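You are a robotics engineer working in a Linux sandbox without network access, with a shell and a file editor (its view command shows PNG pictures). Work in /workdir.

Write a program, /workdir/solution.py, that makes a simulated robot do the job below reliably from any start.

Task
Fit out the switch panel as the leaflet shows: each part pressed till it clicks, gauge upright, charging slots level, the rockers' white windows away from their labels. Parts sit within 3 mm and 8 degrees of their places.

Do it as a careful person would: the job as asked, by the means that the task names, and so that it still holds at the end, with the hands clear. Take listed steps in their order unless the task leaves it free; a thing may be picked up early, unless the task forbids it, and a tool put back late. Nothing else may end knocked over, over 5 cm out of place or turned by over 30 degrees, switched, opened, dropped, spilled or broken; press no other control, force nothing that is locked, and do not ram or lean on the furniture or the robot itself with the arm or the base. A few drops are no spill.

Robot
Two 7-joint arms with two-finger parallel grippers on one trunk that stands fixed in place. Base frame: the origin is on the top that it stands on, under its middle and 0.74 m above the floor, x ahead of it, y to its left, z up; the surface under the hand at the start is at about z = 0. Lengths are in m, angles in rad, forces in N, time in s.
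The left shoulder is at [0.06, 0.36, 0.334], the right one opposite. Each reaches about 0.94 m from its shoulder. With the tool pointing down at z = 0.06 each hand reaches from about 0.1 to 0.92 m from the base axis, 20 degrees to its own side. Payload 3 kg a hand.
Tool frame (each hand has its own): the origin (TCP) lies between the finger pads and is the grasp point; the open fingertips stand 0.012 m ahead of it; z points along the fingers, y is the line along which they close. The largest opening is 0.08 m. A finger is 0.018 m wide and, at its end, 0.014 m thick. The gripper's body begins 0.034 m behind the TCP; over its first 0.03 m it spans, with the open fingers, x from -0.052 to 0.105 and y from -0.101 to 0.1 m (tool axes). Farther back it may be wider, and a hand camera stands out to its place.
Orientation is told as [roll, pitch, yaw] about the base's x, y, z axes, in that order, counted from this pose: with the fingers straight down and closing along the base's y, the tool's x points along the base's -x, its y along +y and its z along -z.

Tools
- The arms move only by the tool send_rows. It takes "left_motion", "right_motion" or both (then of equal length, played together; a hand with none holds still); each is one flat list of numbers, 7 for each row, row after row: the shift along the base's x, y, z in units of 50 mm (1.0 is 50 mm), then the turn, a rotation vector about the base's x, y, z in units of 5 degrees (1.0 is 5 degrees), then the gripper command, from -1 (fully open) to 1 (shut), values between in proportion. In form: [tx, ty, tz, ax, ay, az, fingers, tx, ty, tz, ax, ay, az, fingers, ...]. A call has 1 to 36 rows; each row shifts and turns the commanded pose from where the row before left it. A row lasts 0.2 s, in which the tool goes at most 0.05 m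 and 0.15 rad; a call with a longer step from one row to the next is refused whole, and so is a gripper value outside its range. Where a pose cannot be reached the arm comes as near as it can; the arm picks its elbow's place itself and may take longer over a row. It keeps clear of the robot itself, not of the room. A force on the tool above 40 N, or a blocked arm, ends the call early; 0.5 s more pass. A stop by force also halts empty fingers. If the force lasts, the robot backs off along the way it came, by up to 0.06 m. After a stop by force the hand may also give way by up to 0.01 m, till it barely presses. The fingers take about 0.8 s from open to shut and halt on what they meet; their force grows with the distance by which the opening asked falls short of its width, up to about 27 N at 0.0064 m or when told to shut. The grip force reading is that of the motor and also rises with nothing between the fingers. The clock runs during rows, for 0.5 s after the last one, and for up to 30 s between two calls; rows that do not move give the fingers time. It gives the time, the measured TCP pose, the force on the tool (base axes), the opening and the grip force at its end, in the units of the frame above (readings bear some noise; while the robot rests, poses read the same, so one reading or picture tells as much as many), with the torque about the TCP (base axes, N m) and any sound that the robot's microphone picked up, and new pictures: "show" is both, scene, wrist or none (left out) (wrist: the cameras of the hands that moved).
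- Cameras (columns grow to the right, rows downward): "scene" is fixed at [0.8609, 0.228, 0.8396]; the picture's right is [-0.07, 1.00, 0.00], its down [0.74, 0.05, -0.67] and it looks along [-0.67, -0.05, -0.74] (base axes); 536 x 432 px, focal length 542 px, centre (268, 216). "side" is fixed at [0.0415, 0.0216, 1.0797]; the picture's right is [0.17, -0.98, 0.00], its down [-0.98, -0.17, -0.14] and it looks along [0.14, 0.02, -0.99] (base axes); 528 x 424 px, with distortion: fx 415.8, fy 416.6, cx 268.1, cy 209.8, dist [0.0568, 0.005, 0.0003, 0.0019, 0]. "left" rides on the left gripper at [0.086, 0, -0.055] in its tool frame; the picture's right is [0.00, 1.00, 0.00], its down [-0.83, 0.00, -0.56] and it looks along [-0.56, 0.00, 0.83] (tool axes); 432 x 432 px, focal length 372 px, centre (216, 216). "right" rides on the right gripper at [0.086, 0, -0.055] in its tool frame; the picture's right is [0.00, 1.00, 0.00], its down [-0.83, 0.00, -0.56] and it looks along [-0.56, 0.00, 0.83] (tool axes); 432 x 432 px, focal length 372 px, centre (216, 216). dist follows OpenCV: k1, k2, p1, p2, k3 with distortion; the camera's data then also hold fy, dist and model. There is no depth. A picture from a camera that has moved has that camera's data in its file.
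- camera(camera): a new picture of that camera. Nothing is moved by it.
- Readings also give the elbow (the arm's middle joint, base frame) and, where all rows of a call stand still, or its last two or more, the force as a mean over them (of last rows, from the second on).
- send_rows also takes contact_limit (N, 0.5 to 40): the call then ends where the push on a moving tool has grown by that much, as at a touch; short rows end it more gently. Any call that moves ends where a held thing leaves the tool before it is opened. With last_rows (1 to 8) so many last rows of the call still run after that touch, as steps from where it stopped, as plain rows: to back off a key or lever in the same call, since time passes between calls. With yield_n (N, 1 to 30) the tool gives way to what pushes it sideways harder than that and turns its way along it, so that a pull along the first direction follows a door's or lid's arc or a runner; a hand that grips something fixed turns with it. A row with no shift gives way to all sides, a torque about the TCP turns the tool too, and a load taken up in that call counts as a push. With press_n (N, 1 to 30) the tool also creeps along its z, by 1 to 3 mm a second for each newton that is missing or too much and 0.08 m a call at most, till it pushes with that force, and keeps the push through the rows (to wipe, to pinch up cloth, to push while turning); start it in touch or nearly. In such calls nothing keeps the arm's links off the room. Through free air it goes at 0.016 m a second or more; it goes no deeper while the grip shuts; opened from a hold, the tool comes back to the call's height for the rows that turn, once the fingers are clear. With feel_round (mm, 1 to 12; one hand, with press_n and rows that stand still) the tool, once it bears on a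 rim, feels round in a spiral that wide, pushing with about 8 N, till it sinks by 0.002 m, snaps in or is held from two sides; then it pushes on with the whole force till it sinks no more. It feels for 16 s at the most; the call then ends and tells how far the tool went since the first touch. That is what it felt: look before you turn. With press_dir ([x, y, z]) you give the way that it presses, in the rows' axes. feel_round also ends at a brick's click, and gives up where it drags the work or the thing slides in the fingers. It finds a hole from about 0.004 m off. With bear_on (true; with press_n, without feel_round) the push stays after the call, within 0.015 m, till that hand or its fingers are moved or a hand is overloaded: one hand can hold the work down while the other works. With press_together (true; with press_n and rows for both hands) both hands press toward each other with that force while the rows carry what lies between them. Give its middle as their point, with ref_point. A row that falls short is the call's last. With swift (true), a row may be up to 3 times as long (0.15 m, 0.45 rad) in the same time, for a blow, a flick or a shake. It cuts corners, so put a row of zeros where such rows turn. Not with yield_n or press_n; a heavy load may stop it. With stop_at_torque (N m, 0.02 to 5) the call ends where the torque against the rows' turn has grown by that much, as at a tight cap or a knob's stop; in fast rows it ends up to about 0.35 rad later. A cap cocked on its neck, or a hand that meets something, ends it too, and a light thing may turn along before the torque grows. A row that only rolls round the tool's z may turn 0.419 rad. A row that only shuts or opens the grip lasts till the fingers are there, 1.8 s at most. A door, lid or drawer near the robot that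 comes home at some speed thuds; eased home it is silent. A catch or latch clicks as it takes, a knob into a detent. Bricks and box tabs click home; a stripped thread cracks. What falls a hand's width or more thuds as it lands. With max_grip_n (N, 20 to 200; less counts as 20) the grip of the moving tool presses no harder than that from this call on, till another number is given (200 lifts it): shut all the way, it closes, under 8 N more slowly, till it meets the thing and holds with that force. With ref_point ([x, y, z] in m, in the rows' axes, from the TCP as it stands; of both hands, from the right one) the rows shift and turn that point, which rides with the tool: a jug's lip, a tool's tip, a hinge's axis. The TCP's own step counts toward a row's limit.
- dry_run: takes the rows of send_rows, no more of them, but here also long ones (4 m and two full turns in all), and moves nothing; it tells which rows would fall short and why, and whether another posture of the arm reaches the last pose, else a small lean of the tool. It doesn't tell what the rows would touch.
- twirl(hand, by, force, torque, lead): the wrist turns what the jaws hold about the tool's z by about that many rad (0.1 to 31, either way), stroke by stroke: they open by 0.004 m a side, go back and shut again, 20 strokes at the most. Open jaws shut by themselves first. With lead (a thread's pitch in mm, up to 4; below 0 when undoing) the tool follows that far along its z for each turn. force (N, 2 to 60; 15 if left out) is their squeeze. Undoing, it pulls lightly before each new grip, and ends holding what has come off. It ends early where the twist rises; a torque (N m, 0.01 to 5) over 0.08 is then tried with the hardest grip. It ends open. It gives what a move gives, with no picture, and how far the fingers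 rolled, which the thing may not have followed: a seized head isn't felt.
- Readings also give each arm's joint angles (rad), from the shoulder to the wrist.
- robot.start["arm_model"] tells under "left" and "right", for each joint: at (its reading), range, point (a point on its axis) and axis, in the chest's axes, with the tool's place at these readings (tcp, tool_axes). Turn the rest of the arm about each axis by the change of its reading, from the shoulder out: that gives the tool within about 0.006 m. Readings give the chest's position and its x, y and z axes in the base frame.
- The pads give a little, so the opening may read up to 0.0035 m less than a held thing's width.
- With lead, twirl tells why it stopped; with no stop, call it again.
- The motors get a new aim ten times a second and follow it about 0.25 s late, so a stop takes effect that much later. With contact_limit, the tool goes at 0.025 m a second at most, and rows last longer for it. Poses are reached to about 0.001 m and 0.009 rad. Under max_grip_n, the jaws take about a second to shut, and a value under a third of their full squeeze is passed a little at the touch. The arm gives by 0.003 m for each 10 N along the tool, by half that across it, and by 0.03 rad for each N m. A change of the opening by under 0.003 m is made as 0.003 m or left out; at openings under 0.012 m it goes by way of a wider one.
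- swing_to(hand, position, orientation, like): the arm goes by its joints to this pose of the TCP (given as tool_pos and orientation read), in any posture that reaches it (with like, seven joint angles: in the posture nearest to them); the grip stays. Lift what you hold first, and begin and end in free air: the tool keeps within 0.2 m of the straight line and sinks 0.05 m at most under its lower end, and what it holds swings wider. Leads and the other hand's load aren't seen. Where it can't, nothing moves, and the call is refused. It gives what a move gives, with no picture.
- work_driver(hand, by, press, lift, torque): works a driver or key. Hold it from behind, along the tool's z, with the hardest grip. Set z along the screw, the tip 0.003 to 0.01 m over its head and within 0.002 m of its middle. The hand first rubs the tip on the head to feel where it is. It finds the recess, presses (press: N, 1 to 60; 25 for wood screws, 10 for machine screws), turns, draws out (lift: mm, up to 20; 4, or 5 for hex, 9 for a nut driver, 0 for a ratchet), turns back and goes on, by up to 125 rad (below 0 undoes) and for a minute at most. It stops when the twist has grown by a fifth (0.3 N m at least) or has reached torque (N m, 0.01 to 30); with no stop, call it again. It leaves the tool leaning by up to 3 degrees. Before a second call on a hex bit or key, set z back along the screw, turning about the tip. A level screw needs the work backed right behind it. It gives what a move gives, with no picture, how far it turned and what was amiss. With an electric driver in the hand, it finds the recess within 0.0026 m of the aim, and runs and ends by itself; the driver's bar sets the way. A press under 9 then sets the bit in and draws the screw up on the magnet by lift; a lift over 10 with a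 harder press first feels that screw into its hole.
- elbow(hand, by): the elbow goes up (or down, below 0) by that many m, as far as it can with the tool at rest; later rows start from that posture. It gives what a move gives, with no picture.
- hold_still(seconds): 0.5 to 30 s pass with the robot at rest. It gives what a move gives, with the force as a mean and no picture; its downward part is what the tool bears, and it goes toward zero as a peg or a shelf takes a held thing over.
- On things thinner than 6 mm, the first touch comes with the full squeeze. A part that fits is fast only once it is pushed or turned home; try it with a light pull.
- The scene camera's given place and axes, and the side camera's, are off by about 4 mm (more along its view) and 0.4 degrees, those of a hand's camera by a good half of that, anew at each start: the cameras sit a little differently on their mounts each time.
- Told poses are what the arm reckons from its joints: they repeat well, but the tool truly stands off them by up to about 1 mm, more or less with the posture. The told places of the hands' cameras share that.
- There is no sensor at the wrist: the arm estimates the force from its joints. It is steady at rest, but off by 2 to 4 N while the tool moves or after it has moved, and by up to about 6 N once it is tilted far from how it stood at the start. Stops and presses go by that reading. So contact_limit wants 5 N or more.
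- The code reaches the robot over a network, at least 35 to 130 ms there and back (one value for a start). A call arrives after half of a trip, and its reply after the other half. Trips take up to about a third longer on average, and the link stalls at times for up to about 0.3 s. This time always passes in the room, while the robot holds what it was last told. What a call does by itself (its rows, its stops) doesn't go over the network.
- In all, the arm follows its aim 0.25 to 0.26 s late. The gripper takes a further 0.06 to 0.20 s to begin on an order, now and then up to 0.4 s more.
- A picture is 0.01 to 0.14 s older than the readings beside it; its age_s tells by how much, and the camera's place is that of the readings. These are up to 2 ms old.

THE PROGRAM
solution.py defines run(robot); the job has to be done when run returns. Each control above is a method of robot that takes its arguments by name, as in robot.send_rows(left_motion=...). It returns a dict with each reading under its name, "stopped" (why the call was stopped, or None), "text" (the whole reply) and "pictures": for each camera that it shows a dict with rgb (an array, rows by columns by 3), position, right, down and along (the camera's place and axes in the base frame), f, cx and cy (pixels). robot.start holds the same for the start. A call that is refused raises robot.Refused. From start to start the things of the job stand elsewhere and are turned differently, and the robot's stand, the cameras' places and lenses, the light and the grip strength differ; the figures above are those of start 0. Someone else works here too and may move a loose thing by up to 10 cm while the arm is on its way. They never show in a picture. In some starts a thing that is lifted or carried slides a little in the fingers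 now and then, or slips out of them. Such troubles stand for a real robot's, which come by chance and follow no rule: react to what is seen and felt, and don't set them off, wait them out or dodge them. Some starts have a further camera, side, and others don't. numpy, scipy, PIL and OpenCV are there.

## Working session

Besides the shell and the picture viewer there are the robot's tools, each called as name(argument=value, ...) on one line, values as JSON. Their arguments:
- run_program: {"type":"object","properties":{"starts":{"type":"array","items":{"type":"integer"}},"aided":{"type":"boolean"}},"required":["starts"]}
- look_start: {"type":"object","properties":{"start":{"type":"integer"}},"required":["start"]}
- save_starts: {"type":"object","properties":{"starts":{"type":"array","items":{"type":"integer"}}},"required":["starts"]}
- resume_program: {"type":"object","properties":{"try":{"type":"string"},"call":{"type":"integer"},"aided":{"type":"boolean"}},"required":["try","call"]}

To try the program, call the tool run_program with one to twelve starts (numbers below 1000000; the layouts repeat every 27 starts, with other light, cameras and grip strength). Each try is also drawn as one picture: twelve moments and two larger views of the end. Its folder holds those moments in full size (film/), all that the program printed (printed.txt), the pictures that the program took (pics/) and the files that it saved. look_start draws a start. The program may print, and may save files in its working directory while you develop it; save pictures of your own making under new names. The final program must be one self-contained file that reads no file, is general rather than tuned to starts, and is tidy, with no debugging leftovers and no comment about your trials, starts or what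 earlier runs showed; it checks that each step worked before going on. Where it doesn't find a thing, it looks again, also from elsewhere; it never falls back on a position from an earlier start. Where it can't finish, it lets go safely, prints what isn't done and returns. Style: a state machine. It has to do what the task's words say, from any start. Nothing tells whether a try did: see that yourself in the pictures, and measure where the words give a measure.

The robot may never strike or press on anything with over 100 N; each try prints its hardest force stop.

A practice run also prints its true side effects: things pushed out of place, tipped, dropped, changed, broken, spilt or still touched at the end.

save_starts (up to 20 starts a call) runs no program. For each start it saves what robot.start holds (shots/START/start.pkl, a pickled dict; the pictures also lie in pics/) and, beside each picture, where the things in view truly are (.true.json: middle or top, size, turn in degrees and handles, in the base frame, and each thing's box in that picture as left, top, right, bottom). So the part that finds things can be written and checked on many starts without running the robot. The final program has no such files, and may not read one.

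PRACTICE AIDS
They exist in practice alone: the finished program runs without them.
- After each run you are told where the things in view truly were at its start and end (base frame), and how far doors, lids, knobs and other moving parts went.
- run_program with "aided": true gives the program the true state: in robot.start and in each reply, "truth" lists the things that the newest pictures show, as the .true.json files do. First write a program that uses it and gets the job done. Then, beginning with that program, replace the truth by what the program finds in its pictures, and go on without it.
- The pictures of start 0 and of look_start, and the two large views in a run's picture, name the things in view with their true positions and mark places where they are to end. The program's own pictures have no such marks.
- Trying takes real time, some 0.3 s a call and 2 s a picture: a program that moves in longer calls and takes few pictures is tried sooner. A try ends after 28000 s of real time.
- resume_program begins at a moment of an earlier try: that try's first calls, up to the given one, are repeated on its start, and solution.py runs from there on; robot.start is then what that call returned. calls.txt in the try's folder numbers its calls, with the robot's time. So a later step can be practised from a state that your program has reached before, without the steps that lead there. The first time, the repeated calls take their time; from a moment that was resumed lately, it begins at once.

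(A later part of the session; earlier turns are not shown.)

```bash
cd /workdir && cat src/k_job.py
```

```text
# =========================================================================== the state machine

# Where the left hand's camera stands in a survey, and what it looks at; the right hand mirrors this.
SURVEY = [((0.66, 0.62, 0.50), (0.33, 0.66, 0)), ((0.70, 0.36, 0.50), (0.33, 0.38, 0)), ((0.70, 0.10, 0.50), (0.33, 0.12, 0)),
          ((0.45, 0.14, 0.50), (0.33, 0.14, 0)), ((0.32, -0.02, 0.47), (0.25, 0.34, 0)), ((0.14, 0.10, 0.50), (0.36, 0.12, 0)),
          ((0.32, 0.36, 0.47), (0.22, 0.00, 0)), ((0.20, 0.42, 0.50), (0.38, 0.42, 0)), ((0.34, 0.28, 0.47), (0.27, 0.62, 0)),
          ((0.36, 0.68, 0.47), (0.27, 0.40, 0)), ((0.20, 0.70, 0.50), (0.30, 0.70, 0))]
MOST_SETBACKS = 12  # for one part
OVER_SEAT = 5 * MM  # how far over its seat a part is aligned
GOOD_MATCH = 0.45


class Job:
    """Each state is a method that gives the next state. A setback leads to the state `recover`."""

    def __init__(self, robot):
        self.link, self.bench = Link(robot), Bench()
        self.arms = [Arm(self.link, side) for side in ("left", "right")]
        self.arms[0].other, self.arms[1].other = self.arms[::-1]
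        self.part = self.bench.parts[0]
        self.move = self.offer_way = None  # what is planned
        self.trouble, self.snags = None, []
        self.surveys = self.setbacks = self.setbacks_in_hand = self.misses = self.taps = self.clicks = 0
        self.faults = []

    def run(self):
        state = self.raise_hands
        while state:
            try:
                state = state()
            except Setback as trouble:
                self.trouble, state = trouble, self.recover

    # ------------------------------------------------------------------------------- helpers

    @property
    def holder(self):
        return next((arm for arm in self.arms if arm.part), None)

    def planner(self):
        return Planner(self.bench, self.arms, self.part, self.snags)

    def park(self):
        relief = self.bench.relief()
        arms = sorted(self.arms, key=lambda arm: -arm.pose[1, 3] * arm.chain.shoulder[1])
        with contextlib.suppress(Setback):
            arms[0].park(relief)
        for arm in arms[::-1]:
            arm.park(relief)

    def enter(self, arm, way):
        """Send one arm along a way, with the other one parked."""
        relief = self.bench.relief()
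        arm.other.park(relief)
        arm.enter(way, relief)

    def see_seat(self, view, T):
        """The pose of the part's seat as a close view shows it, with the part at T; brings the panel's pose up to date."""
        bench, seat = self.bench, self.bench.panel @ self.part.seat
        hidden = view.screen([(self.part.shape.solids, T)] + [(part.shape.solids, bench.panel @ part.seat) for part in bench.seated])
        seen, match = fit(PANEL, bench.panel, view, seat, [3 * MM, 3 * MM, 2 * MM, 0.008, 0.008, 0.02], hidden)
        if match < GOOD_MATCH:
            raise Missing("the panel is not where it was")
        seen = seen @ self.part.seat
        bench.panel = shift(*seen[:2, 3], seat[2, 3]) @ turn("z", heading(seen)) @ inverse(self.part.seat)
        return seen

    def see_held(self, holder, view, sigmas):
        """The pose of a held part as a close view from either hand shows it; brings its hold up to date."""
        tool = view.tool if view.camera is holder.camera else holder.pose
        T = tool @ holder.hold
        hidden = view.screen([] if view.camera is holder.camera else [(hand_solids(round(holder.opening / MM)), tool)])
        fits = []
        for widening in 1, 3:
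            fits.append(fit(self.part.shape, T, view, tool, np.multiply(sigmas, [widening, 1, widening, 1, widening, 1]), hidden))
            if fits[-1][1] > 0.65:
                break
        T, match = max(fits, key=lambda found: found[1])
        if match < GOOD_MATCH:
            raise Setback(f"the {self.part.name} cannot be made out in the {holder.side} hand")
        T = turned_by_marks(self.part, T, [view])
        holder.hold = inverse(tool) @ T
        return T

    def nearest_turn(self, seat, T):
        """The seat, turned in the permitted way that is nearest to the part's pose T."""
        if len(self.part.turns) > 4:
            return seat @ turn("z", heading(inverse(seat) @ T))
        return min(seat @ turn("z", np.array(self.part.turns) * DEG), key=lambda turned: gap(turned, T)[1])

    # -------------------------------------------------------------------------------- states

    def raise_hands(self):
        for arm in self.arms:
            arm.move(shift(z=max(0, 0.38 - arm.pose[2, 3])) @ arm.pose)
        return self.survey

    def survey(self):
        """Look at the whole bench from many sides; each later survey looks from somewhat different places."""
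        self.move, views = None, []
        self.park()
        relief, random = self.bench.relief(), np.random.default_rng(self.surveys)
        for arm in self.arms:
            mirror = np.array([1, np.sign(arm.chain.shoulder[1]), 1])
            for eye, target in SURVEY:
                way = viewpoint(arm, eye * mirror + random.uniform(-1, 1, 3) * min(self.surveys, 2) * 0.025, target * mirror, relief)
                with contextlib.suppress(Setback):
                    if way:
                        arm.travel(way.postures[0], relief)
                        views.append(arm.view())
            arm.park(relief)
            own = [view for view in views if view.camera is arm.camera]
            if not own:
                raise Missing(f"the {arm.side} hand got no view of the bench")
            arm.camera.learn_bench(own)
        self.surveys += 1
        self.bench.study(views, [arm.part for arm in self.arms])
        return self.choose

    def choose(self):
        """Plan how to pick the next part of the leaflet."""
        self.move, self.setbacks_in_hand = None, 0
        if self.holder:
            return self.decide
        part = next((part for part in self.bench.parts if not part.seated), None)
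        if part is None:
            return self.finish
        if part is not self.part:
            self.part, self.setbacks, self.snags = part, 0, []
        if part.pose is None:
            raise Missing(f"the {part.name} is not in sight")
        planner = self.planner()
        self.move = planner.pick(part.pose) or planner.rough_pick(part.pose)
        if not self.move:
            raise Missing(f"there is no room to pick the {part.name}")
        return self.approach

    def approach(self):
        self.move.arm.set_fingers(self.move.opening)
        self.enter(self.move.arm, self.move.way)
        return self.inspect

    def inspect(self):
        """Measure the part from just above it, and fit the planned move to it."""
        part, view = self.part, self.move.arm.view()
        middle = carry(part.pose, part.shape.middle)
        sigmas = [4 * MM, 4 * MM, 0.3 * MM, 0.005, 0.005, 0.08]
        T, match = fit(part.shape, part.pose, view, shift(*middle), sigmas, view.screen(self.bench.near(middle, part)))
        if match < GOOD_MATCH:
            self.bench.doubts.append((part, part.pose[:3, 3]))
            part.pose = self.move = None
            raise Missing(f"the {part.name} is not where it was")
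        part.pose = turned_by_marks(part, T, [view])
        planner = self.planner()
        move = (planner.rough_pick if self.move.grasp.kind == "rough" else planner.pick)(part.pose, like=self.move)
        if not move:
            raise Setback(f"the {part.name} has to be picked another way")
        self.move = move
        return self.pick

    def pick(self):
        arm, part = self.move.arm, self.part
        gate, hover, tool = self.move.way.path
        arm.set_fingers(self.move.opening)
        arm.way_out = [hover, gate]
        arm.move(hover, shift(z=0.04) @ tool)
        arm.move(tool, contact_limit=10)
        arm.take(part, part.pose, self.move.grasp)
        part.pose = None
        arm.leave()
        return self.decide

    def decide(self):
        """Plan what to do with the held part: seat it, hand it over or else lay it down to be picked anew."""
        arm, planner = self.holder, self.planner()
        self.move = None
        if self.setbacks_in_hand < 3:
            self.move = planner.seating(arm, arm.grasp, arm.hold)
            if self.move:
                return self.carry_to_seat
            meeting = arm.grasp.kind == "body" and planner.meeting(arm, arm.grasp, arm.hold)
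            if meeting:
                self.offer_way, self.move = meeting.offer, meeting.take
                return self.hold_out
        return self.lay_down

    def hold_out(self):
        taker = self.move.arm
        self.enter(taker.other, self.offer_way)
        taker.set_fingers(self.move.opening)
        taker.enter(self.move.way, self.bench.relief())
        return self.hand_over

    def hand_over(self):
        """The taker measures the part in two looks and takes its head; then the giver lets go."""
        taker, giver = self.move.arm, self.move.arm.other
        T = self.see_held(giver, taker.view(), [3 * MM, 3 * MM, 3 * MM, 0.03, 0.08, 0.03])
        grasp = self.planner().retake(giver, T, self.move)
        if not grasp:
            raise Setback(f"the {self.part.name} has to be handed over another way")
        taker.set_fingers(min(grasp.width + 14 * MM, WIDEST))
        taker.move(T @ grasp.tool @ shift(z=-0.035))
        T = self.see_held(giver, taker.view(), [1.5 * MM, 1.5 * MM, 1.5 * MM, 0.02, 0.03, 0.02])
        taker.way_out.insert(0, T @ grasp.tool @ shift(z=-0.035))
        taker.move(taker.way_out[0], T @ grasp.tool, contact_limit=10)
        taker.take(self.part, T, grasp)
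        giver.let_go(16 * MM)
        giver.leave()
        taker.leave()
        self.setbacks_in_hand = 0
        return self.decide

    def lay_down(self):
        arm, part = self.holder, self.part
        self.move = self.planner().laying(arm, arm.grasp, arm.hold)
        if not self.move:
            raise Missing(f"there is no room to lay the {part.name} down")
        self.enter(arm, self.move.way)
        arm.move(shift(z=0.02) @ self.move.tool)
        arm.push(shift(z=0.5 * MM) @ self.move.tool, contact_limit=7)
        laid = self.move.tool @ arm.hold
        arm.let_go(self.move.opening - arm.grasp.width)
        views = []
        for rise in 0.07, 0.12:
            arm.move(shift(z=rise) @ self.move.tool)
            views.append(arm.view())
        arm.way_out = arm.way_out[-1:]
        arm.leave()
        self.bench.find_again(part, laid[:3, 3] * [1, 1, 0], views)
        return self.choose if self.setbacks <= MOST_SETBACKS else self.finish

    def carry_to_seat(self):
        self.enter(self.move.arm, self.move.way)
        self.misses = self.taps = 0
        return self.sight

    def sight(self):
        """From well above, measure how the part is held and where its seat is, and fit the planned move to that."""
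        arm, view = self.move.arm, self.move.arm.view()
        T = self.see_held(arm, view, [2.5 * MM, 1.5 * MM, 2.5 * MM, 0.02, 0.08, 0.02])
        seat = self.see_seat(view, T)
        move = self.planner().seating(arm, arm.grasp, arm.hold, like=self.move)
        if not (move and self.part.marks_read):
            raise Setback(f"the {self.part.name} cannot be seated as it is held")
        self.move, arm.way_out = move, move.way.path[-2::-1]
        goal = self.nearest_turn(seat, move.tool @ arm.hold) @ shift(z=self.part.depth + OVER_SEAT) @ inverse(T) @ arm.aim
        arm.move(shift(z=0.025) @ goal, shift(z=0.01) @ goal)
        arm.move(goal, contact_limit=10)
        return self.align

    def align(self):
        """Bring the part's tip just over its seat, measuring both in the same pictures."""
        arm = self.move.arm
        for _ in range(4):
            view = arm.view()
            T = self.see_held(arm, view, [1 * MM, 0.7 * MM, 1 * MM, 0.01, 0.03, 0.01])
            goal = self.nearest_turn(self.see_seat(view, T), T) @ shift(z=self.part.depth + OVER_SEAT)
            tip = shift(z=-self.part.depth if self.part.name != "knob" else 0)
            error = step_of(inverse(goal @ tip) @ T @ tip)
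            if np.hypot(*error[:2]) < 0.6 * MM and abs(error[2]) < 2 * MM and np.linalg.norm(error[3:]) < 1.2 * DEG:
                break
            arm.move(goal @ inverse(T) @ arm.aim)
        return self.lower

    def lower(self):
        arm = self.move.arm
        self.clicks, over, home = self.link.clicks, arm.aim, arm.pose[2, 3] - self.part.depth - OVER_SEAT
        arm.push(shift(z=2.5 * MM - self.part.depth - OVER_SEAT) @ over, contact_limit=8)
        if arm.pose[2, 3] - home < 6 * MM:
            return self.press
        arm.push(over)
        self.misses += 1
        if self.misses > 2:
            raise Setback(f"the {self.part.name} does not go into its seat")
        return self.align

    def press(self):
        arm = self.move.arm
        arm.press(self.clicks)
        self.part.pose = arm.pose @ arm.hold
        arm.let_go(self.move.opening - arm.grasp.width)
        arm.move(shift(z=0.05) @ arm.aim)
        return self.check

    def check(self):
        """See that the part sits as it should. One that has not clicked is pressed with the fingertips or picked anew."""
        arm, part, view = self.move.arm, self.part, self.move.arm.view()
        clicked = self.link.clicks > self.clicks
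        try:
            seat = self.see_seat(view, part.pose)
        finally:
            part.seated = clicked
        T, match = fit(part.shape, self.nearest_turn(seat, part.pose), view, seat, [MM, MM, 2 * MM, 0.02, 0.02, 0.02], view.screen())
        T = turned_by_marks(part, T, [view])
        distance, angle = gap(self.nearest_turn(seat, T), T)
        print(f"{part.name}: {'clicked' if clicked else 'no click'}, {distance / MM:.1f} mm and {angle / DEG:.1f} degrees from its place")
        if clicked:
            if match > GOOD_MATCH and (distance > 3 * MM or angle > 8 * DEG):
                self.faults.append(f"the {part.name} does not sit true")
            arm.leave()
            return self.choose
        part.pose = self.bench.panel @ part.seat @ inverse(seat) @ T
        if self.taps < 2 and distance < 5 * MM and angle < 6 * DEG:
            return self.tap
        raise Setback(f"the {part.name} has not clicked")

    def tap(self):
        """Press on the part's top with the shut fingers."""
        arm, over = self.move.arm, self.move.arm.aim
        self.taps += 1
        arm.set_fingers(0)
        top = carry(self.part.pose, np.array([0, 0, self.part.shape.corners[:, 2].max()]))
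        tips = carry(arm.aim, np.array([[-8 * MM, 0, TIP], [0, 0, TIP + MM], [8 * MM, 0, TIP]]))
        touch = shift(*(top - tips[tips[:, 2].argmin()])) @ arm.aim
        arm.move(shift(z=0.015) @ touch)
        arm.push(shift(z=-4 * MM) @ touch, contact_limit=6)
        arm.press(self.clicks)
        arm.move(over)
        arm.set_fingers(self.move.opening)
        return self.check

    def recover(self):
        """Get both arms into free air, and go on from what is known then."""
        print(f"Setback: {self.trouble}.")
        self.setbacks += 1
        self.setbacks_in_hand += 1
        if self.move:
            self.snags.append(self.move)
            self.move = None
        if self.setbacks > MOST_SETBACKS + 3:
            return self.report
        for arm in sorted(self.arms, key=lambda arm: bool(arm.part)):
            arm.leave()
        if self.setbacks > MOST_SETBACKS:
            return self.lay_down if self.holder else self.finish
        if isinstance(self.trouble, Missing) or self.bench.panel is None:
            return self.survey
        return self.decide if self.holder else self.choose

    def finish(self):
        self.park()
        return self.report

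    def report(self):
        faults = self.faults + [f"the {part.name} is not fitted" for part in self.bench.parts if not part.seated]
        print("Not done: " + "; ".join(faults) + "." if faults else "All parts are fitted and have clicked.")


def run(robot):
    Job(robot).run()
```

```bash
cd /workdir && cat src/d_view.py src/g_find.py
```

```text
# ==================================================================================== pictures

def sample(image, uv, border=cv2.BORDER_REPLICATE):
    """The image's values at pixel places of any shape (..., 2)."""
    flat = uv.reshape(-1, 2).astype(np.float32)
    grid = np.resize(flat, (-(-len(flat) // 1024), 1024, 2))
    values = cv2.remap(image, grid, None, cv2.INTER_LINEAR, borderMode=border)
    return values.reshape(grid.size // 2, -1)[:len(flat)].reshape(uv.shape[:-1] + image.shape[2:])


def ramp(values, zero, one):
    return np.clip((values - zero) / (one - zero), 0, 1)


def tints(rgb):
    """Log red over green, log blue over green and log brightness."""
    logs = np.log(cv2.GaussianBlur(rgb, (0, 0), 1.0) + 2)
    return np.dstack([logs[..., 0] - logs[..., 1], logs[..., 2] - logs[..., 1], logs.mean(2)])


class Camera:
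    """What is learned about one hand's camera: how it truly sits and how it renders the bench."""

    def __init__(self):
        self.mount = np.eye(4)
        self.bench_tint = None

    def learn_bench(self, views):
        """The bench has the commonest tint in pictures taken from high up."""
        values = np.vstack([tints(view.rgb)[::3, ::3].reshape(-1, 3) for view in views])
        counts, *bins = np.histogram2d(values[:, 0], values[:, 1], 200, [[-0.5, 0.5]] * 2)
        peak = np.unravel_index(ndimage.gaussian_filter(counts, 1.5).argmax(), counts.shape)
        near = np.hypot(values[:, 0] - bins[0][peak[0]], values[:, 1] - bins[1][peak[1]]) < 0.025
        self.bench_tint = np.median(values[near], 0)


class View:
    """A picture from a hand's camera, and the robot's body as it stood then."""

    def __init__(self, picture, camera, opening, robot_balls=np.zeros((0, 4))):
        self.camera, self.opening, self.robot_balls = camera, opening, robot_balls
        self.focal = np.array([picture["f"], picture.get("fy", picture["f"])])
        self.centre = np.array([picture["cx"], picture["cy"]]) - 0.5
        self.rgb = picture["rgb"].astype(np.float32)
        if picture.get("dist") is not None:
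            K = np.array([[self.focal[0], 0, self.centre[0]], [0, self.focal[1], self.centre[1]], [0, 0, 1]])
            self.rgb = cv2.undistort(self.rgb, K, np.array(picture["dist"], float))
        axes = np.column_stack([picture["right"], picture["down"], picture["along"]])
        self.told = pose(picture["position"], Rotation.from_matrix(axes).as_matrix())
        self.tool = self.told @ inverse(CAMERA_MOUNT)
        self.size = np.array(self.rgb.shape[1::-1])
        self.smooth = cv2.GaussianBlur(self.rgb, (0, 0), 0.7)

    @property
    def pose(self):
        return self.told @ self.camera.mount

    def pixels(self, points):
        """Pixel places of points given in the camera's frame."""
        return points[..., :2] / np.maximum(points[..., 2:], 1e-3) * self.focal + self.centre

    def project(self, points):
        return self.pixels(carry(inverse(self.pose), points))

    def shows(self, uv, border=4):
        return ((uv > border) & (uv < self.size - 1 - border)).all(-1)

    def silhouette(self, clouds):
        """A mask of the convex outlines of clouds given in the base frame."""
        mask = np.zeros(self.size[::-1], np.uint8)
        for cloud in clouds:
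            cv2.fillConvexPoly(mask, cv2.convexHull(self.project(cloud).clip(-3000, 3000).round().astype(np.int32)), 1)
        return mask

    def unblocked(self):
        """1 where the robot does not hide the bench."""
        fingers = [carry(self.tool, np.array(list(itertools.product(*zip(low - MM, high + MM))))) for low, high in hand_boxes(self.opening)[4:]]
        blocked = self.silhouette(fingers) > 0
        rays = unit(np.dstack([(np.indices(self.size).T - self.centre) / self.focal, np.ones(self.size[::-1])]))[::2, ::2]
        centres = carry(inverse(self.pose), self.robot_balls[:, :3])
        distances = np.linalg.norm(centres, axis=1)
        cosines = np.sqrt(np.maximum(1 - (self.robot_balls[:, 3] / distances) ** 2, 0))
        behind = (rays @ unit(centres).T > cosines).any(2)
        return 1 - (blocked | (cv2.resize(behind.astype(np.uint8), self.size.tolist()) > 0)).astype(np.float32)

    def blocks(self, points):
        """Which points, given in the camera's frame, the robot may hide."""
        return sample(self.unblocked, self.pixels(points)) < 0.9

    def screen(self, things=()):
        """A test for which points, given in the camera's frame, lie behind the fingers or behind things (solids, pose)."""
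        things = [(hand_solids(round(self.opening / MM))[4:], self.tool), *things]
        placed = [(solid, inverse(T) @ self.pose) for solids, T in things for solid in solids]
        return lambda points: np.any([solid.hides(carry(C, points), C[:3, 3]) for solid, C in placed], 0)

    def tints(self):
        """Each pixel's tint relative to the bench in this picture's light."""
        values = tints(self.rgb) - self.camera.bench_tint
        bench = (np.hypot(values[..., 0], values[..., 1]) < 0.025) & (abs(values[..., 2]) < 0.7)
        values[..., 2] -= np.median(np.r_[values[bench, 2], np.zeros(3000)])
        return values

    def paints(self):
        """For each of the PAINTS, how well each pixel agrees with it, from 0 to 100."""
        red, blue, light = np.moveaxis(self.tints, 2, 0)
        strength, hue = np.hypot(red - 0.04, blue), np.arctan2(blue, red - 0.04)
        coloured = ramp(strength, 0.08, 0.2)
        other = 1 - ramp(np.hypot(red, blue), 0.04, 0.02) * ramp(light, -0.9, -0.6) * ramp(light, 0.35, 0.2)
        shares = [other * ramp(light, -0.3, -0.7), other * (1 - coloured) * ramp(light, -1.1, -0.7), other * (1 - coloured) * ramp(light, -0.2, 0.2)]
        shares += [coloured * ramp(abs(wrap(hue - angle * DEG)), 22 * DEG, 10 * DEG) for angle in HUES.values()]
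        return (100 * np.array(shares)).astype(np.uint8)

    def paint(self, name):
        return self.paints[PAINTS.index(name)] / np.float32(100)

    def grain(self):
        """The direction of the edges near each pixel, as a complex number of twice their angle."""
        slope = (cv2.Sobel(self.smooth, -1, 1, 0) + 1j * cv2.Sobel(self.smooth, -1, 0, 1)) / 8
        return ndimage.gaussian_filter(-(slope ** 2).sum(2) / ((abs(slope) ** 2).sum(2) + 80), 1.2)

    def bare_bench(self):
        """255 where the picture surely shows nothing but the bench."""
        light = cv2.morphologyEx(self.tints[..., 2], cv2.MORPH_CLOSE, np.ones((5, 5)))
        even = np.hypot(cv2.Sobel(light, -1, 1, 0), cv2.Sobel(light, -1, 0, 1)) < 0.3
        bench = (np.hypot(self.tints[..., 0], self.tints[..., 1]) < 0.03) & (light > -0.9) & (light < 0.45)
        bench = cv2.morphologyEx(bench.astype(np.uint8), cv2.MORPH_CLOSE, np.ones((3, 3))) * even * self.unblocked.astype(np.uint8)
        _, labels, stats, _ = cv2.connectedComponentsWithStats(cv2.erode(bench, np.ones((3, 3)), borderValue=0), connectivity=4)
        return np.uint8(255) * ((stats[:, cv2.CC_STAT_AREA] > 400)[labels] & (labels > 0))

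    def on_map(self, image, height):
        """An image of this view laid out on the map's cells at a height."""
        K = np.array([[self.focal[0], 0, self.centre[0]], [0, self.focal[1], self.centre[1]], [0, 0, 1]])
        cell_to_point = np.array([[0, CELL, MAP_CORNER[0] + CELL / 2], [CELL, 0, MAP_CORNER[1] + CELL / 2], [0, 0, height], [0, 0, 1]])
        H = K @ inverse(self.pose)[:3] @ cell_to_point
        laid = cv2.warpPerspective(image, H, MAP_SHAPE[::-1], flags=cv2.INTER_LINEAR | cv2.WARP_INVERSE_MAP)
        laid[H[2, 0] * np.arange(MAP_SHAPE[1]) + H[2, 1] * np.arange(MAP_SHAPE[0])[:, None] + H[2, 2] < 0] = 0
        return laid

    def edge_points(self, shape, C, hidden):
        """A shape's visible edge points, their pixels and their normals; C is its pose in the camera."""
        points, directions = shape.outline(inverse(C)[:3, 3])
        uv = self.pixels(carry(C, points))
        along = self.pixels(carry(C, points + MM * directions)) - uv
        normals = unit(along)[:, ::-1] * [1, -1]
        lengths = np.linalg.norm(along, axis=1)
        keep = self.shows(uv) & (lengths > 0.3 * np.median(lengths))
        keep &= ~hidden(carry(C, points))
        return points[keep], uv[keep], normals[keep]

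    def nearest_edges(self, uv, normals, reach):
        """How far along its normal the picture's edge lies from each pixel place, and how strong it is."""
        steps = np.arange(-reach - 1, reach + 1.01, 0.5)
        across = normals[:, ::-1] * [1, -1]
        places = uv[:, None, None] + steps[:, None, None] * normals[:, None, None] + np.array([-1, 0, 1])[:, None] * across[:, None, None]
        profile = sample(self.smooth, places).mean(2)
        slope = np.linalg.norm(profile[:, 2:] - profile[:, :-2], axis=2)
        before, middle, after = slope[:, :-2], slope[:, 1:-1], slope[:, 2:]
        peaks = np.where((middle >= before) & (middle > after), middle, 0)
        best = (np.sqrt(peaks) * np.exp(-0.5 * (steps[2:-2] / reach) ** 2)).argmax(1)
        before, middle, after, strength = (values[np.arange(len(uv)), best] for values in (before, middle, after, peaks))
        between_steps = np.clip(0.5 * (before - after) / np.minimum(before - 2 * middle + after, -1e-6), -0.5, 0.5)
        return steps[2:-2][best] + 0.5 * between_steps, strength


@dataclass
class Sighting:
    """A shape in a view. `place` turns the unknowns of a fit into the shape's pose in the camera's frame."""
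    view: View
    shape: Shape
    place: object
    hidden: object = lambda points: np.zeros(len(points), bool)


def refine(sightings, sigmas, reaches=(4, 3, 2, 2, 1.5), start=None):
    """Fit the unknowns (expected: 0, give or take sigmas) so that the shapes' edges lie on the pictures' edges.

    Gives the unknowns and, for each sighting, the share of its edge points that found their edge.
    """
    sigmas = np.asarray(sigmas, float)
    x = np.zeros(len(sigmas)) if start is None else np.array(start, float)
    shares = np.zeros(len(sightings))
    for reach in reaches:
        rows, misses, weights, owners = [], [], [], []
        for index, s in enumerate(sightings):
            C = s.place(x)
            points, uv, normals = s.view.edge_points(s.shape, C, s.hidden)
            if len(points) < 8:
                continue
            miss, strength = s.view.nearest_edges(uv, normals, reach)
            moved = np.array([s.place(x + 1e-5 * change) for change in np.eye(len(x))])
            rows.append(((s.view.pixels(carry(moved, points)) - uv) * normals).sum(2).T / 1e-5)
            misses.append(miss)
            weights.append(strength ** 2 / (strength ** 2 + 8.0 ** 2) * min(1, 120 / len(points)))
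            owners.append(np.full(len(points), index))
            shares[index] = np.mean((abs(miss) < 1) & (strength > 3))
        if not rows:
            break
        J, miss, weight = np.vstack(rows), np.concatenate(misses), np.concatenate(weights)
        step = np.zeros(len(x))
        for _ in range(5):
            w = weight / (1 + ((miss - J @ step) / (0.3 * reach)) ** 2) ** 2 / 0.6 ** 2
            step = np.linalg.solve(J.T @ (J * w[:, None]) + np.diag(sigmas ** -2), J.T @ (w * miss) - x / sigmas ** 2)
        x += step
    return x, shares


# ================================================================================ finding things

def mean_on_map(views, image_of, height):
    """The mean over the views of an image's values at the map's cells."""
    total = sum(view.on_map(image_of(view) * view.unblocked, height) for view in views)
    return total / np.maximum(sum(view.on_map(view.unblocked, height) for view in views), 1)


def carve(views):
    """Upper bounds for the heights on the bench: a line of sight to bare bench passes through free air."""
    roof = np.full(MAP_SHAPE, UNSEEN, np.float32)
    for height in np.r_[np.arange(0.26, 0.12, -0.014), np.arange(0.12, 0.005, -0.006)]:
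        roof[np.max([view.on_map(view.bare_bench, height) for view in views], 0) > 127] = height
    tape = widen(mean_on_map(views, lambda view: view.paint("yellow"), 0), 2) > 0.5
    roof[roof < np.where(tape, 28 * MM, 13 * MM)] = 0
    return roof


def slid(T, about, x):
    """T slid on the bench by x[0] and x[1] and turned by x[2] about the upright line through a point."""
    return shift(*about) @ shift(x[0], x[1]) @ turn("z", x[2]) @ shift(*-about) @ T


def spot_panel(views, headings):
    """A rough pose of the panel, by matching its pattern of wood and holes."""
    wood = mean_on_map(views, lambda view: view.paint("wood"), PANEL_TOP)
    dark = mean_on_map(views, lambda view: view.paint("black"), PANEL_TOP)
    points, paints, _ = PANEL.face(np.array([0, 0, 10.0]))
    holes, top = paints == PAINTS.index("black"), paints == PAINTS.index("wood")
    weights = holes / holes.sum() - top / top.sum(), top / top.sum()
    best = []
    for angle in headings:
        places = tuple(np.round(carry(turn("z", angle), points)[:, :2] / CELL).astype(int).T + 52)
        score = 0
        for image, weight in zip((dark, wood), weights):
            kernel = np.zeros((105, 105), np.float32)
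            np.add.at(kernel, places, weight)
            score = score + cv2.filter2D(image, -1, kernel, borderType=cv2.BORDER_CONSTANT)
        best.append((score.max(), angle, np.unravel_index(score.argmax(), MAP_SHAPE)))
    _, angle, cell = max(best)
    return shift(*cell_points(PANEL_TOP)[cell]) @ turn("z", angle)


def calibrate(panel, views, covers):
    """Fit the panel's pose and the way the cameras sit on the hands to all views of the panel and its covers."""
    cameras = list({view.camera: None for view in views})
    views = [view for view in views if view.shows(view.project(carry(panel, PANEL.corners))).mean() > 0.4]

    def place(view, x):
        return inverse(view.told @ nudge(x[3 + 6 * cameras.index(view.camera):])) @ slid(panel, panel[:3, 3], x)

    def hidden(view, points):
        return view.blocks(points) | view.screen([(part.shape.solids, panel @ part.seat) for part in covers])(points)

    sightings = [Sighting(view, PANEL, functools.partial(place, view), functools.partial(hidden, view)) for view in views]
    x, shares = refine(sightings, [5 * MM, 5 * MM, 0.05] + ([2 * MM] * 3 + [4e-3] * 3) * len(cameras), (7, 6, 5, 4, 3, 2, 2, 1.5))
    for index, camera in enumerate(cameras):
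        camera.mount = nudge(x[3 + 6 * index:])
    return slid(panel, panel[:3, 3], x), np.median(shares) if views else 0


def read_labels(panel, views):
    """The rockers' colours in the order of the panel's columns."""
    patch = np.array(list(itertools.product(range(-20, 21, 2), range(-6, 7, 2), [0])))
    agreement = np.zeros((4, 4))
    for (row, x), view in itertools.product(enumerate(ROCKER_COLUMNS), views):
        uv = view.project(carry(panel, (patch + (x, LABEL_ROW, 0)) * MM))
        agreement[row] += [(sample(view.paint(colour), uv) * view.shows(uv)).mean() for colour in ROCKER_COLOURS]
    return [ROCKER_COLOURS[index] for index in linear_sum_assignment(-agreement)[1]]


def likely_places(paint, views, known, allowed, level):
    """Places where patches of a paint stand out a little above a level, the known clouds aside."""
    images = {view: view.paint(paint) * (1 - widen(view.silhouette(known), 2)) for view in views}
    contrast = np.zeros(MAP_SHAPE, np.float32)
    for height in level + np.array([10, 20, 30, 40]) * MM:
        present = mean_on_map(views, images.get, height)
        contrast = np.maximum(contrast, cv2.GaussianBlur(present, (0, 0), 2) - cv2.GaussianBlur(present, (0, 0), 9))
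    peaks = (contrast == widen(contrast, 5)) & (contrast > 0.04) & allowed
    return cell_points(level)[peaks][np.argsort(-contrast[peaks])[:12]]


def views_of(place, views, panel, count):
    """The nearest views that show a place with nothing in the way."""
    probes = place + MM * np.array([[0, 0, 15], [20, 0, 15], [-20, 0, 15], [0, 20, 15], [0, -20, 15]])
    found = [view for view in views if view.shows(view.project(probes), 8).all()
             and not view.blocks(carry(inverse(view.pose), probes)).any()
             and not PANEL.solids[0].hides(carry(inverse(panel), probes), carry(inverse(panel), view.pose[:3, 3]))[0]]
    return sorted(found, key=lambda view: np.sum((view.pose[:3, 3] - place) ** 2 * [3, 3, 1]))[:count]


def likeness(shape, T, view, offsets=np.zeros((1, 3))):
    """For a shape at T, shifted by each offset: how well its paints agree with a view, and how well its edges."""
    C = inverse(view.pose) @ T
    (points, paints, areas), (edges, directions) = shape.aspect(inverse(C)[:3, 3])
    middle, strides = carry(T, shape.middle), np.array([1, view.size[0]])
    moves = (view.project(middle + offsets) - view.project(middle)).round().astype(int) @ strides
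    face, outline, ahead = (view.pixels(carry(C, places)) for places in (points, edges, edges + MM * directions))
    agreements = view.paints.take(moves[:, None] + face.round().astype(int) @ strides + paints * view.size.prod(), mode="clip")
    grain = view.grain.take(moves[:, None] + outline.round().astype(int) @ strides, mode="clip")
    weights, shown = areas * (paints >= 0) * view.shows(face) + 1e-12, view.shows(outline)
    return ((agreements * weights).sum(1) / weights.sum() / 100,
            (grain * shown * (unit(ahead - outline) @ [1, -1j]) ** 2).real.sum(1) / max(shown.sum(), 20))


def guesses(part, place, views):
    """For each way of resting, the pose near a place that looks the most like the views."""
    offsets = MM * np.array(list(itertools.product(range(-21, 22, 3), range(-21, 22, 3), [0])))
    for rest in part.rests:
        options = []
        for angle in (0,) if part.round and abs(rest[2, 2]) > 0.99 else range(0, 360, 15):
            T = shift(*place) @ turn("z", angle * DEG) @ rest
            scores = np.mean([np.prod(likeness(part.shape, T, view, offsets), 0) for view in views], 0)
            options.append((scores.max(), shift(*offsets[scores.argmax()]) @ T))
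        yield max(options, key=lambda option: option[0])


def settle(part, T, views, reach):
    """Fit a resting part's place and heading to the views' edges; gives the pose and how well it matches."""
    if not views:
        return T, 0
    middle = carry(T, part.shape.middle)
    sightings = [Sighting(view, part.shape, lambda x, view=view: inverse(view.pose) @ slid(T, middle, x), view.blocks) for view in views]
    x, shares = refine(sightings, [4 * MM, 4 * MM, 0.25], reach * np.array([1, 1, 0.7, 0.5, 0.5]).clip(1.5 / reach))
    T = slid(T, middle, x)
    matches = np.sort(shares * [likeness(part.shape, T, view)[0][0] for view in views])
    return T, matches[len(matches) // 3:].mean()


def matches(part, places, views, panel):
    """Poses of the part at the likeliest of these places, with how well they match, the best first."""
    options = []
    for place in places:
        shown = views_of(place, views, panel, 4)
        if shown:
            options += [(score, T, shown) for score, T in guesses(part, place, shown)]
    options.sort(key=lambda option: -option[0])
    return sorted([settle(part, T, shown, 4) for _, T, shown in options[:8]], key=lambda match: -match[1])


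def fit(shape, T, view, frame, sigmas, hidden):
    """Find a shape near the pose T in a close view; gives its pose and how well it matches.

    The sigmas tell how far it may be off, as three shifts and three turns in the given frame.
    """
    def moved(x):
        return frame @ nudge(x) @ inverse(frame) @ T

    sigmas = np.array(sigmas)
    draws = np.vstack([np.zeros(6), 1.2 * np.random.default_rng(0).normal(size=(1500, 6))])
    starts = []
    for spin in draws[:40, 3:]:
        paints, edges = likeness(shape, moved(np.r_[0, 0, 0, spin * sigmas[3:]]), view, draws[:, :3] * sigmas[:3] @ frame[:3, :3].T)
        scores = (0.5 + paints) * edges - 0.004 * ((draws[:, :3] ** 2).sum(1) + spin @ spin)
        starts.append((scores.max(), np.r_[draws[scores.argmax(), :3], spin] * sigmas))
    starts.sort(key=lambda start: -start[0])
    sighting = Sighting(view, shape, lambda x: inverse(view.pose) @ moved(x), hidden)
    fits = [refine([sighting], sigmas, (7, 5, 4, 3, 2, 2, 2), x) for x in [np.zeros(6)] + [x for _, x in starts[:5]]]
    x, shares = max(fits, key=lambda found: found[1][0] - 0.004 * np.sum((found[0] / sigmas) ** 2))
    return moved(x), shares[0]


def read_marks(part, sights):
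    """By how much the part is turned about its axis against its poses in the sights (view, pose); None if unclear."""
    sign, height, strokes = part.marks
    marks = np.vstack([np.linspace(stroke[:2], stroke[2:], 1 + round(np.hypot(*np.subtract(stroke[2:], stroke[:2])))) for stroke in strokes])
    period = 360 // len(part.turns)
    angles = np.arange(0, period, 0.5 if part.round else 180) * DEG
    jitter = np.array(list(itertools.product(np.arange(-1.5, 1.6, 0.5), np.arange(-1.5, 1.6, 0.5), [0])))
    points = MM * (carry(turn("z", angles), np.column_stack([marks, np.full(len(marks), height)]))[:, None] + jitter[:, None])
    scores = []
    for view, T in sights:
        uv = view.project(carry(T, points))
        if unit(view.pose[:3, 3] - T[:3, 3]) @ T[:3, 2] > 0.25 and view.shows(uv).all():
            values = sign * sample(np.log(view.smooth.min(2) + 8), uv)
            scores.append(np.clip(values - np.percentile(values, 30), -0.05, 0.8).mean(2).max(1))
    if not scores:
        return None
    score = np.mean(scores, 0)
    apart = abs(wrap((angles - angles[score.argmax()]) * 360 / period)) * period / 360 > 20 * DEG
    clear = score.max() > 1.15 * score[apart].max() + 0.02
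    return wrap(angles[score.argmax()] * 360 / period) * period / 360 if clear else None
```

```bash
cd /workdir && cat devrun.py solution.py t23.py t23b.py calls.py t33.py; ls runs; ls
```

```text
"""development harness: logs states, fits and truth; can resume from a saved state"""
import os
os.environ['OPENBLAS_NUM_THREADS']='1'
import core,pickle,time,traceback,sys
from core import *
from devlog import Rec
NAMES={'gauge':'battery gauge','charging outlet':'charging outlet','power outlet':'power outlet','dimmer':'dimmer unit','knob':'dimmer knob',**{c+' rocker':c+' rocker switch' for c in ROCKER_COLOURS}}
def overlay(view,shape,Ts,hidden=None,sc=2):
    im=cv2.resize(view.rgb[:,:,::-1].astype(np.uint8),None,fx=sc,fy=sc,interpolation=cv2.INTER_CUBIC)
    for T,col in zip(Ts,[(0,255,0),(0,0,255),(255,255,0)]):
        _,uv,_=view.edge_points(shape,inverse(view.pose)@T,hidden or (lambda p:np.zeros(len(p),bool)))
        for u in uv: cv2.circle(im,tuple(np.round((u+0.5)*sc-0.5).astype(int).tolist()),1,col,-1)
    return im
def run(robot,stop=None):
    rec=Rec(robot); log=open('trace.txt','w'); os.makedirs('st',exist_ok=True); os.makedirs('fit',exist_ok=True)
    def say(*a): print(*a,file=log,flush=True)
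    job=Job(rec) if 'arm_model' in robot.start and robot.start.get('clock',0)<0.01 else None; state=job and job.raise_hands
    if job is None:
        path=open('/workdir/resume.txt').read().split()
        job,name=pickle.load(open(path[0],'rb')); job.link.robot=rec; job.link.readings.update(robot.start); state=getattr(job,path[1] if len(path)>1 else name); rec.n=int(path[0].split('/')[-1][:4])
    fit0=core.fit; cur=['']
    def fit(shape,T,view,frame,sigmas,hidden):
        R,m=fit0(shape,T,view,frame,sigmas,hidden); part=next((p for p in job.bench.parts if p.shape is shape),None); name=part.name if part else 'panel'
        t=next((t for t in job.link.readings.get('truth') or [] if t['name']==NAMES.get(name,'switch panel')),None); e=''
        if t: e=f" truth-err {((carry(R,shape.middle)-t['centre'])*1e3).round(1)} tilt {np.arccos(R[2,2].clip(-1,1))/DEG:.0f}/{t['tilt']} yaw {heading(R)/DEG:.0f}/{t['yaw']}"
        d=step_of(inverse(frame)@R@inverse(T)@frame)
        say(f"      fit {name[:6]} m {m:.2f} moved {(d[:3]*1e3).round(1)} {(d[3:]/DEG).round(1)}{e}")
        cv2.imwrite(f'fit/{rec.n:04d}_{cur[0]}_{name[:3]}.jpg',overlay(view,shape,[R],hidden))
        return R,m
    core.fit=fit
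    t0=time.time()
    while state:
        cur[0]=state.__name__
        job.link.robot=None
        for p in job.bench.parts: p.shape.aspects={}
        pickle.dump((job,cur[0]),open(f'st/{rec.n:04d}_{cur[0]}.pkl','wb')); job.link.robot=rec
        m=job.move
        say(f"{rec.n} t={job.link.readings['clock']:.0f}/{time.time()-t0:.0f} {cur[0]} [{job.part.name}]"+(f" {m.arm.side} {m.grasp.kind} {m.cost:.1f}" if m and cur[0] in('approach','hold_out','carry_to_seat','pick') else ''))
        if stop and stop(job,cur[0]): break
        try: state=state()
        except Setback as e:
            job.trouble,state=e,job.recover; say('   !!',e)
        except Exception:
            say(traceback.format_exc()); traceback.print_exc(); break
import sys
sys.path.insert(0,'/workdir')
import devrun
def run(robot):
    devrun.run(robot,stop=lambda job,name: job.setbacks>3)
from tr import *
import sys,time
class R:
    start=pickle.load(open('shots/0/start.pkl','rb'))
def world(s):
    f=f'v/bench{s}.pkl'
    import os
    b=Bench()
    if os.path.exists(f) and 'fresh' not in sys.argv:
        b.panel,b.roof,ps=pickle.load(open(f,'rb'))
        for p,(a,c) in zip(b.parts,ps): p.pose,p.seat=a,c
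    else:
        V,truth=survey(s); b.study(V,[]); pickle.dump((b.panel,b.roof,[(p.pose,p.seat) for p in b.parts]),open(f,'wb'))
    L=Link(R); A=[Arm(L,s) for s in ('left','right')]; A[0].other,A[1].other=A[1],A[0]
    return b,A
if __name__=='__main__':
  for s in [int(a) for a in sys.argv[1:] if a.isdigit()]:
    b,A=world(s); out=[]
    for p in b.parts:
        if p.pose is None: out.append(p.name[:3]+' MISSING'); continue
        t=time.time(); pl=Planner(b,A,p,[]); m=pl.pick(p.pose) or pl.pick(p.pose,True); extra=''
        if m and m.relay:
            extra=" RELAY"
        out.append(f'{p.name[:3]} '+(f'{m.arm.side[0]}{"H" if m.grasp.by_head else "B"} {m.cost:.1f}' if m else 'NONE')+extra+f' {time.time()-t:.0f}s'); p.seated=True
    print(s,' | '.join(out),flush=True)
from t23 import *
for s in [int(a) for a in sys.argv[1:] if a.isdigit()]:
    b,A=world(s); out=[]
    for p in b.parts:
        if p.pose is None: out.append(p.name[:3]+' MISSING'); continue
        t=time.time(); pl=Planner(b,A,p,[]); m=pl.pick(p.pose) or pl.rough_pick(p.pose); extra=''
        if m and m.grasp.kind=='rough':
            l=pl.laying(m.arm,m.grasp,inverse(m.grasp.tool)); extra=f'>{l.cost:.0f}' if l else '>NOLAY'
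        out.append(f'{p.name[:3]} '+(f'{m.arm.side[0]}{m.grasp.kind[0].upper()} {m.cost:.0f}' if m else 'NONE')+extra+f' {time.time()-t:.0f}s'); p.seated=True
    print(s,' | '.join(out),flush=True)
import sys,devlog,numpy as np
L=devlog.load('runs/'+sys.argv[1]); a,b=(int(sys.argv[2]),int(sys.argv[3])) if len(sys.argv)>3 else (0,0)
for i,(name,k,o) in enumerate(L):
    if (a<=i<=b and i) or (not b and (o.get('stopped') or 'refused' in o)):
        h=k.get('hand') or k.get('camera') or ('left' if 'left_motion' in k else 'right')
        if 'refused' in o: print(i,name,h,np.round(k.get('position',[0]),3),o['refused']); continue
        m=np.array(k.get(h+'_motion',[0]*7)).reshape(-1,7)
        if h+'_tool_pos' not in o: print(i,name,h,o['text'][:200] if name=='dry_run' else ''); continue
        print(i,name[:5],h[0],(m[:,:3].sum(0)*50).round(1),k.get('contact_limit',''),f"t{o['clock']:.1f}",np.round(np.array(o[h+'_tool_pos'])*1e3,1),'F',o[h+'_contact_force'],'w',o[h+'_width'],o.get('heard') or '',o.get('stopped') or '')
from t23 import *
import devlog
b,A=world(27); arms={'left':A[0],'right':A[1]}
def parts(a,q,qo):
    balls=a.chain.balls(q)[0]; links=a.chain.ball_links; r=a.chain.ball_radii
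    other=a.other.chain.body(qo); own=np.column_stack([balls,r])[links<=2]; out=[]
    ol=np.r_[[0]*len(a.chain.foot),links]
    for name,F,lk,lo in [('own',own,links[links<=2],5),('ownfoot',a.chain.foot,[0]*9,5),('other',other,ol,3),('post',POST,[0]*99,3)]:
        sel=np.flatnonzero(links>=lo); D=np.linalg.norm(balls[sel,None]-F[None,:,:3],axis=2)-r[sel,None]-F[:,3]
        i,j=np.unravel_index(D.argmin(),D.shape); out.append((round(D.min()*1e3),name,int(links[sel[i]]),int(lk[j])))
    return min(out)
if __name__=='__main__':
  ok=[]
  for d in sorted(sum([glob.glob('runs/'+p+'*/log.pkl') for p in sys.argv[1:]],[])):
    st={}
    for i,(name,k,o) in enumerate(devlog.load(d[:-8])):
        if name=='swing_to' and k.get('like'):
            a=arms[k['hand']]; qo=np.array(st[a.other.side+'_joint angles']); g=parts(a,np.array(k['like']),qo)
            if 'refused' in o: print(d[5:16],i,k['hand'],np.round(k['position'],2),g,'from',parts(a,np.array(st[a.side+'_joint angles']),qo),o['refused'][:60])
            else: ok.append((*g,parts(a,np.array(o[a.side+'_joint angles']),qo)[0]))
        st.update(o)
  print(sorted(ok)[:25])
003_start0
004_start0
005_start0
006_start6
007_start6
008_start13
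009_start0
010_start0
011_start0
012_start27
012_start28
013_start29
013_start30
013_start31
013_start32
013_start33
013_start34
013_start35
013_start36
013_start37
013_start38
013_start39
013_start40
014_start41
014_start42
014_start43
014_start44
014_start45
014_start46
014_start47
014_start48
014_start49
014_start50
014_start51
014_start53
015_start28
015_start42
__pycache__
build.sh
calls.py
core.py
crop.py
dev2.py
devlog.py
devrun.py
dump.py
meas.py
mont.py
old
pics
runs
shots
solution.py
src
start0
survey_prog.py
sv.py
t10.py
t11.py
t12.py
t13.py
t14.py
t15.py
t16.py
t17.py
t18.py
t19.py
t20.py
t21.py
t22.py
t23.py
t23b.py
t24.py
t25.py
t26.py
t27.py
t28.py
t29.py
t30.py
t31.py
t32.py
t33.py
t9.py
tr.py
truthtab.py
v
```

View /workdir/start0/pics/000_scene.png

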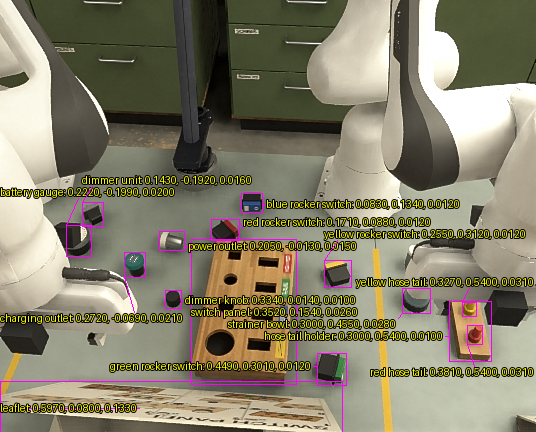

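```bash
cd /workdir && export OPENBLAS_NUM_THREADS=1; tail -32 runs/015_start42/trace.txt | cut -c1-220; ls runs/015_start42; (python3 t23b.py 27 28 29 30 31 32 33 34 35 36 37 38 39 > v/plan_a.txt 2>&1 &) ; (python3 t23b.py 40 41 42 43 44 45 46 47 48 49 50 51 53 > v/plan_b.txt 2>&1 &)
```

```text
      fit power  m 0.82 moved [ 0.  -0.4 -2.4] [-0.1  0.   0.3] truth-err [0.2 2.1 0.9] tilt 35/35 yaw -90/90.0
      fit power  m 0.79 moved [-0.6 -0.1  0.3] [-0.1 -0.3  0.2] truth-err [-0.1  2.2  1.1] tilt 35/35 yaw -90/90.0
156 t=252/274 decide [power outlet]
156 t=252/274 carry_to_seat [power outlet] right head 0.3
161 t=262/285 sight [power outlet]
      fit power  m 0.76 moved [ 0.8  0.9 -0.3] [-0.2  0.1  0.1] truth-err [-0.9 -1.2 -0.2] tilt 0/0 yaw 27/-153.0
      fit panel m 0.98 moved [0.1 0.5 0.1] [-0.4 -0.   0. ] truth-err [-0.4 -1.4 -0.2] tilt 0/0 yaw 177/177.0
164 t=265/289 align [power outlet]
      fit power  m 0.74 moved [ 0.1  0.  -0.1] [ 0.1  0.1 -0. ] truth-err [-0.2 -1.4 -0. ] tilt 1/0 yaw 27/-153.0
      fit panel m 0.95 moved [-0.3  0.1  0.2] [-0.3 -0.1  0. ] truth-err [-0.2 -1.5 -0.2] tilt 0/0 yaw 177/177.0
165 t=265/290 lower [power outlet]
166 t=267/293 press [power outlet]
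172 t=272/300 check [power outlet]
      fit panel m 0.99 moved [ 0.2 -0.5 -0.3] [-0.3 -0.1 -0.2] truth-err [-0.3 -1.1 -0.7] tilt 0/0 yaw 177/177.0
      fit power  m 0.58 moved [ 0.6  0.3 -0.6] [ 1.2 -1.3  0. ] truth-err [-1.1 -1.2 -1.4] tilt 2/0 yaw 27/-153.0
174 t=275/302 choose [power outlet]
174 t=275/303 approach [dimmer] left rough 10.5
   !! left hand would fall short: row 5 (row 5: the arm would meet the robot's body; short by 0.003 m and 0.0 rad; no clear posture reaches the last pose from here; it does with the tool turned by [0.035, 0.262, -0.052] 
181 t=287/311 recover [dimmer]
181 t=287/311 choose [dimmer]
181 t=287/312 approach [dimmer] left rough 14.5
   !! left hand would fall short: row 5 (row 5: the arm would meet the robot's body; short by 0.003 m and 0.0 rad; no clear posture reaches the last pose from here; it does with the tool turned by [0.035, 0.262, -0.052] 
184 t=290/313 recover [dimmer]
184 t=290/313 choose [dimmer]
184 t=290/314 approach [dimmer] left rough 18.5
   !! left hand would fall short: row 5 (row 5: the arm would meet the robot's body; short by 0.003 m and 0.0 rad; no clear posture reaches the last pose from here; it does with the tool turned by [0.035, 0.262, -0.052] 
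187 t=292/316 recover [dimmer]
187 t=292/316 choose [dimmer]
187 t=292/316 approach [dimmer] left rough 22.5
   !! left hand would fall short: row 5 (row 5: the arm would meet the robot's body; short by 0.003 m and 0.0 rad; no clear posture reaches the last pose from here; it does with the tool turned by [0.035, 0.262, -0.052] 
190 t=294/318 recover [dimmer]
190 t=294/318 choose [dimmer]
calls.txt
film
film.png
fit
log.pkl
pics
printed.txt
solution.py
st
trace.txt
```

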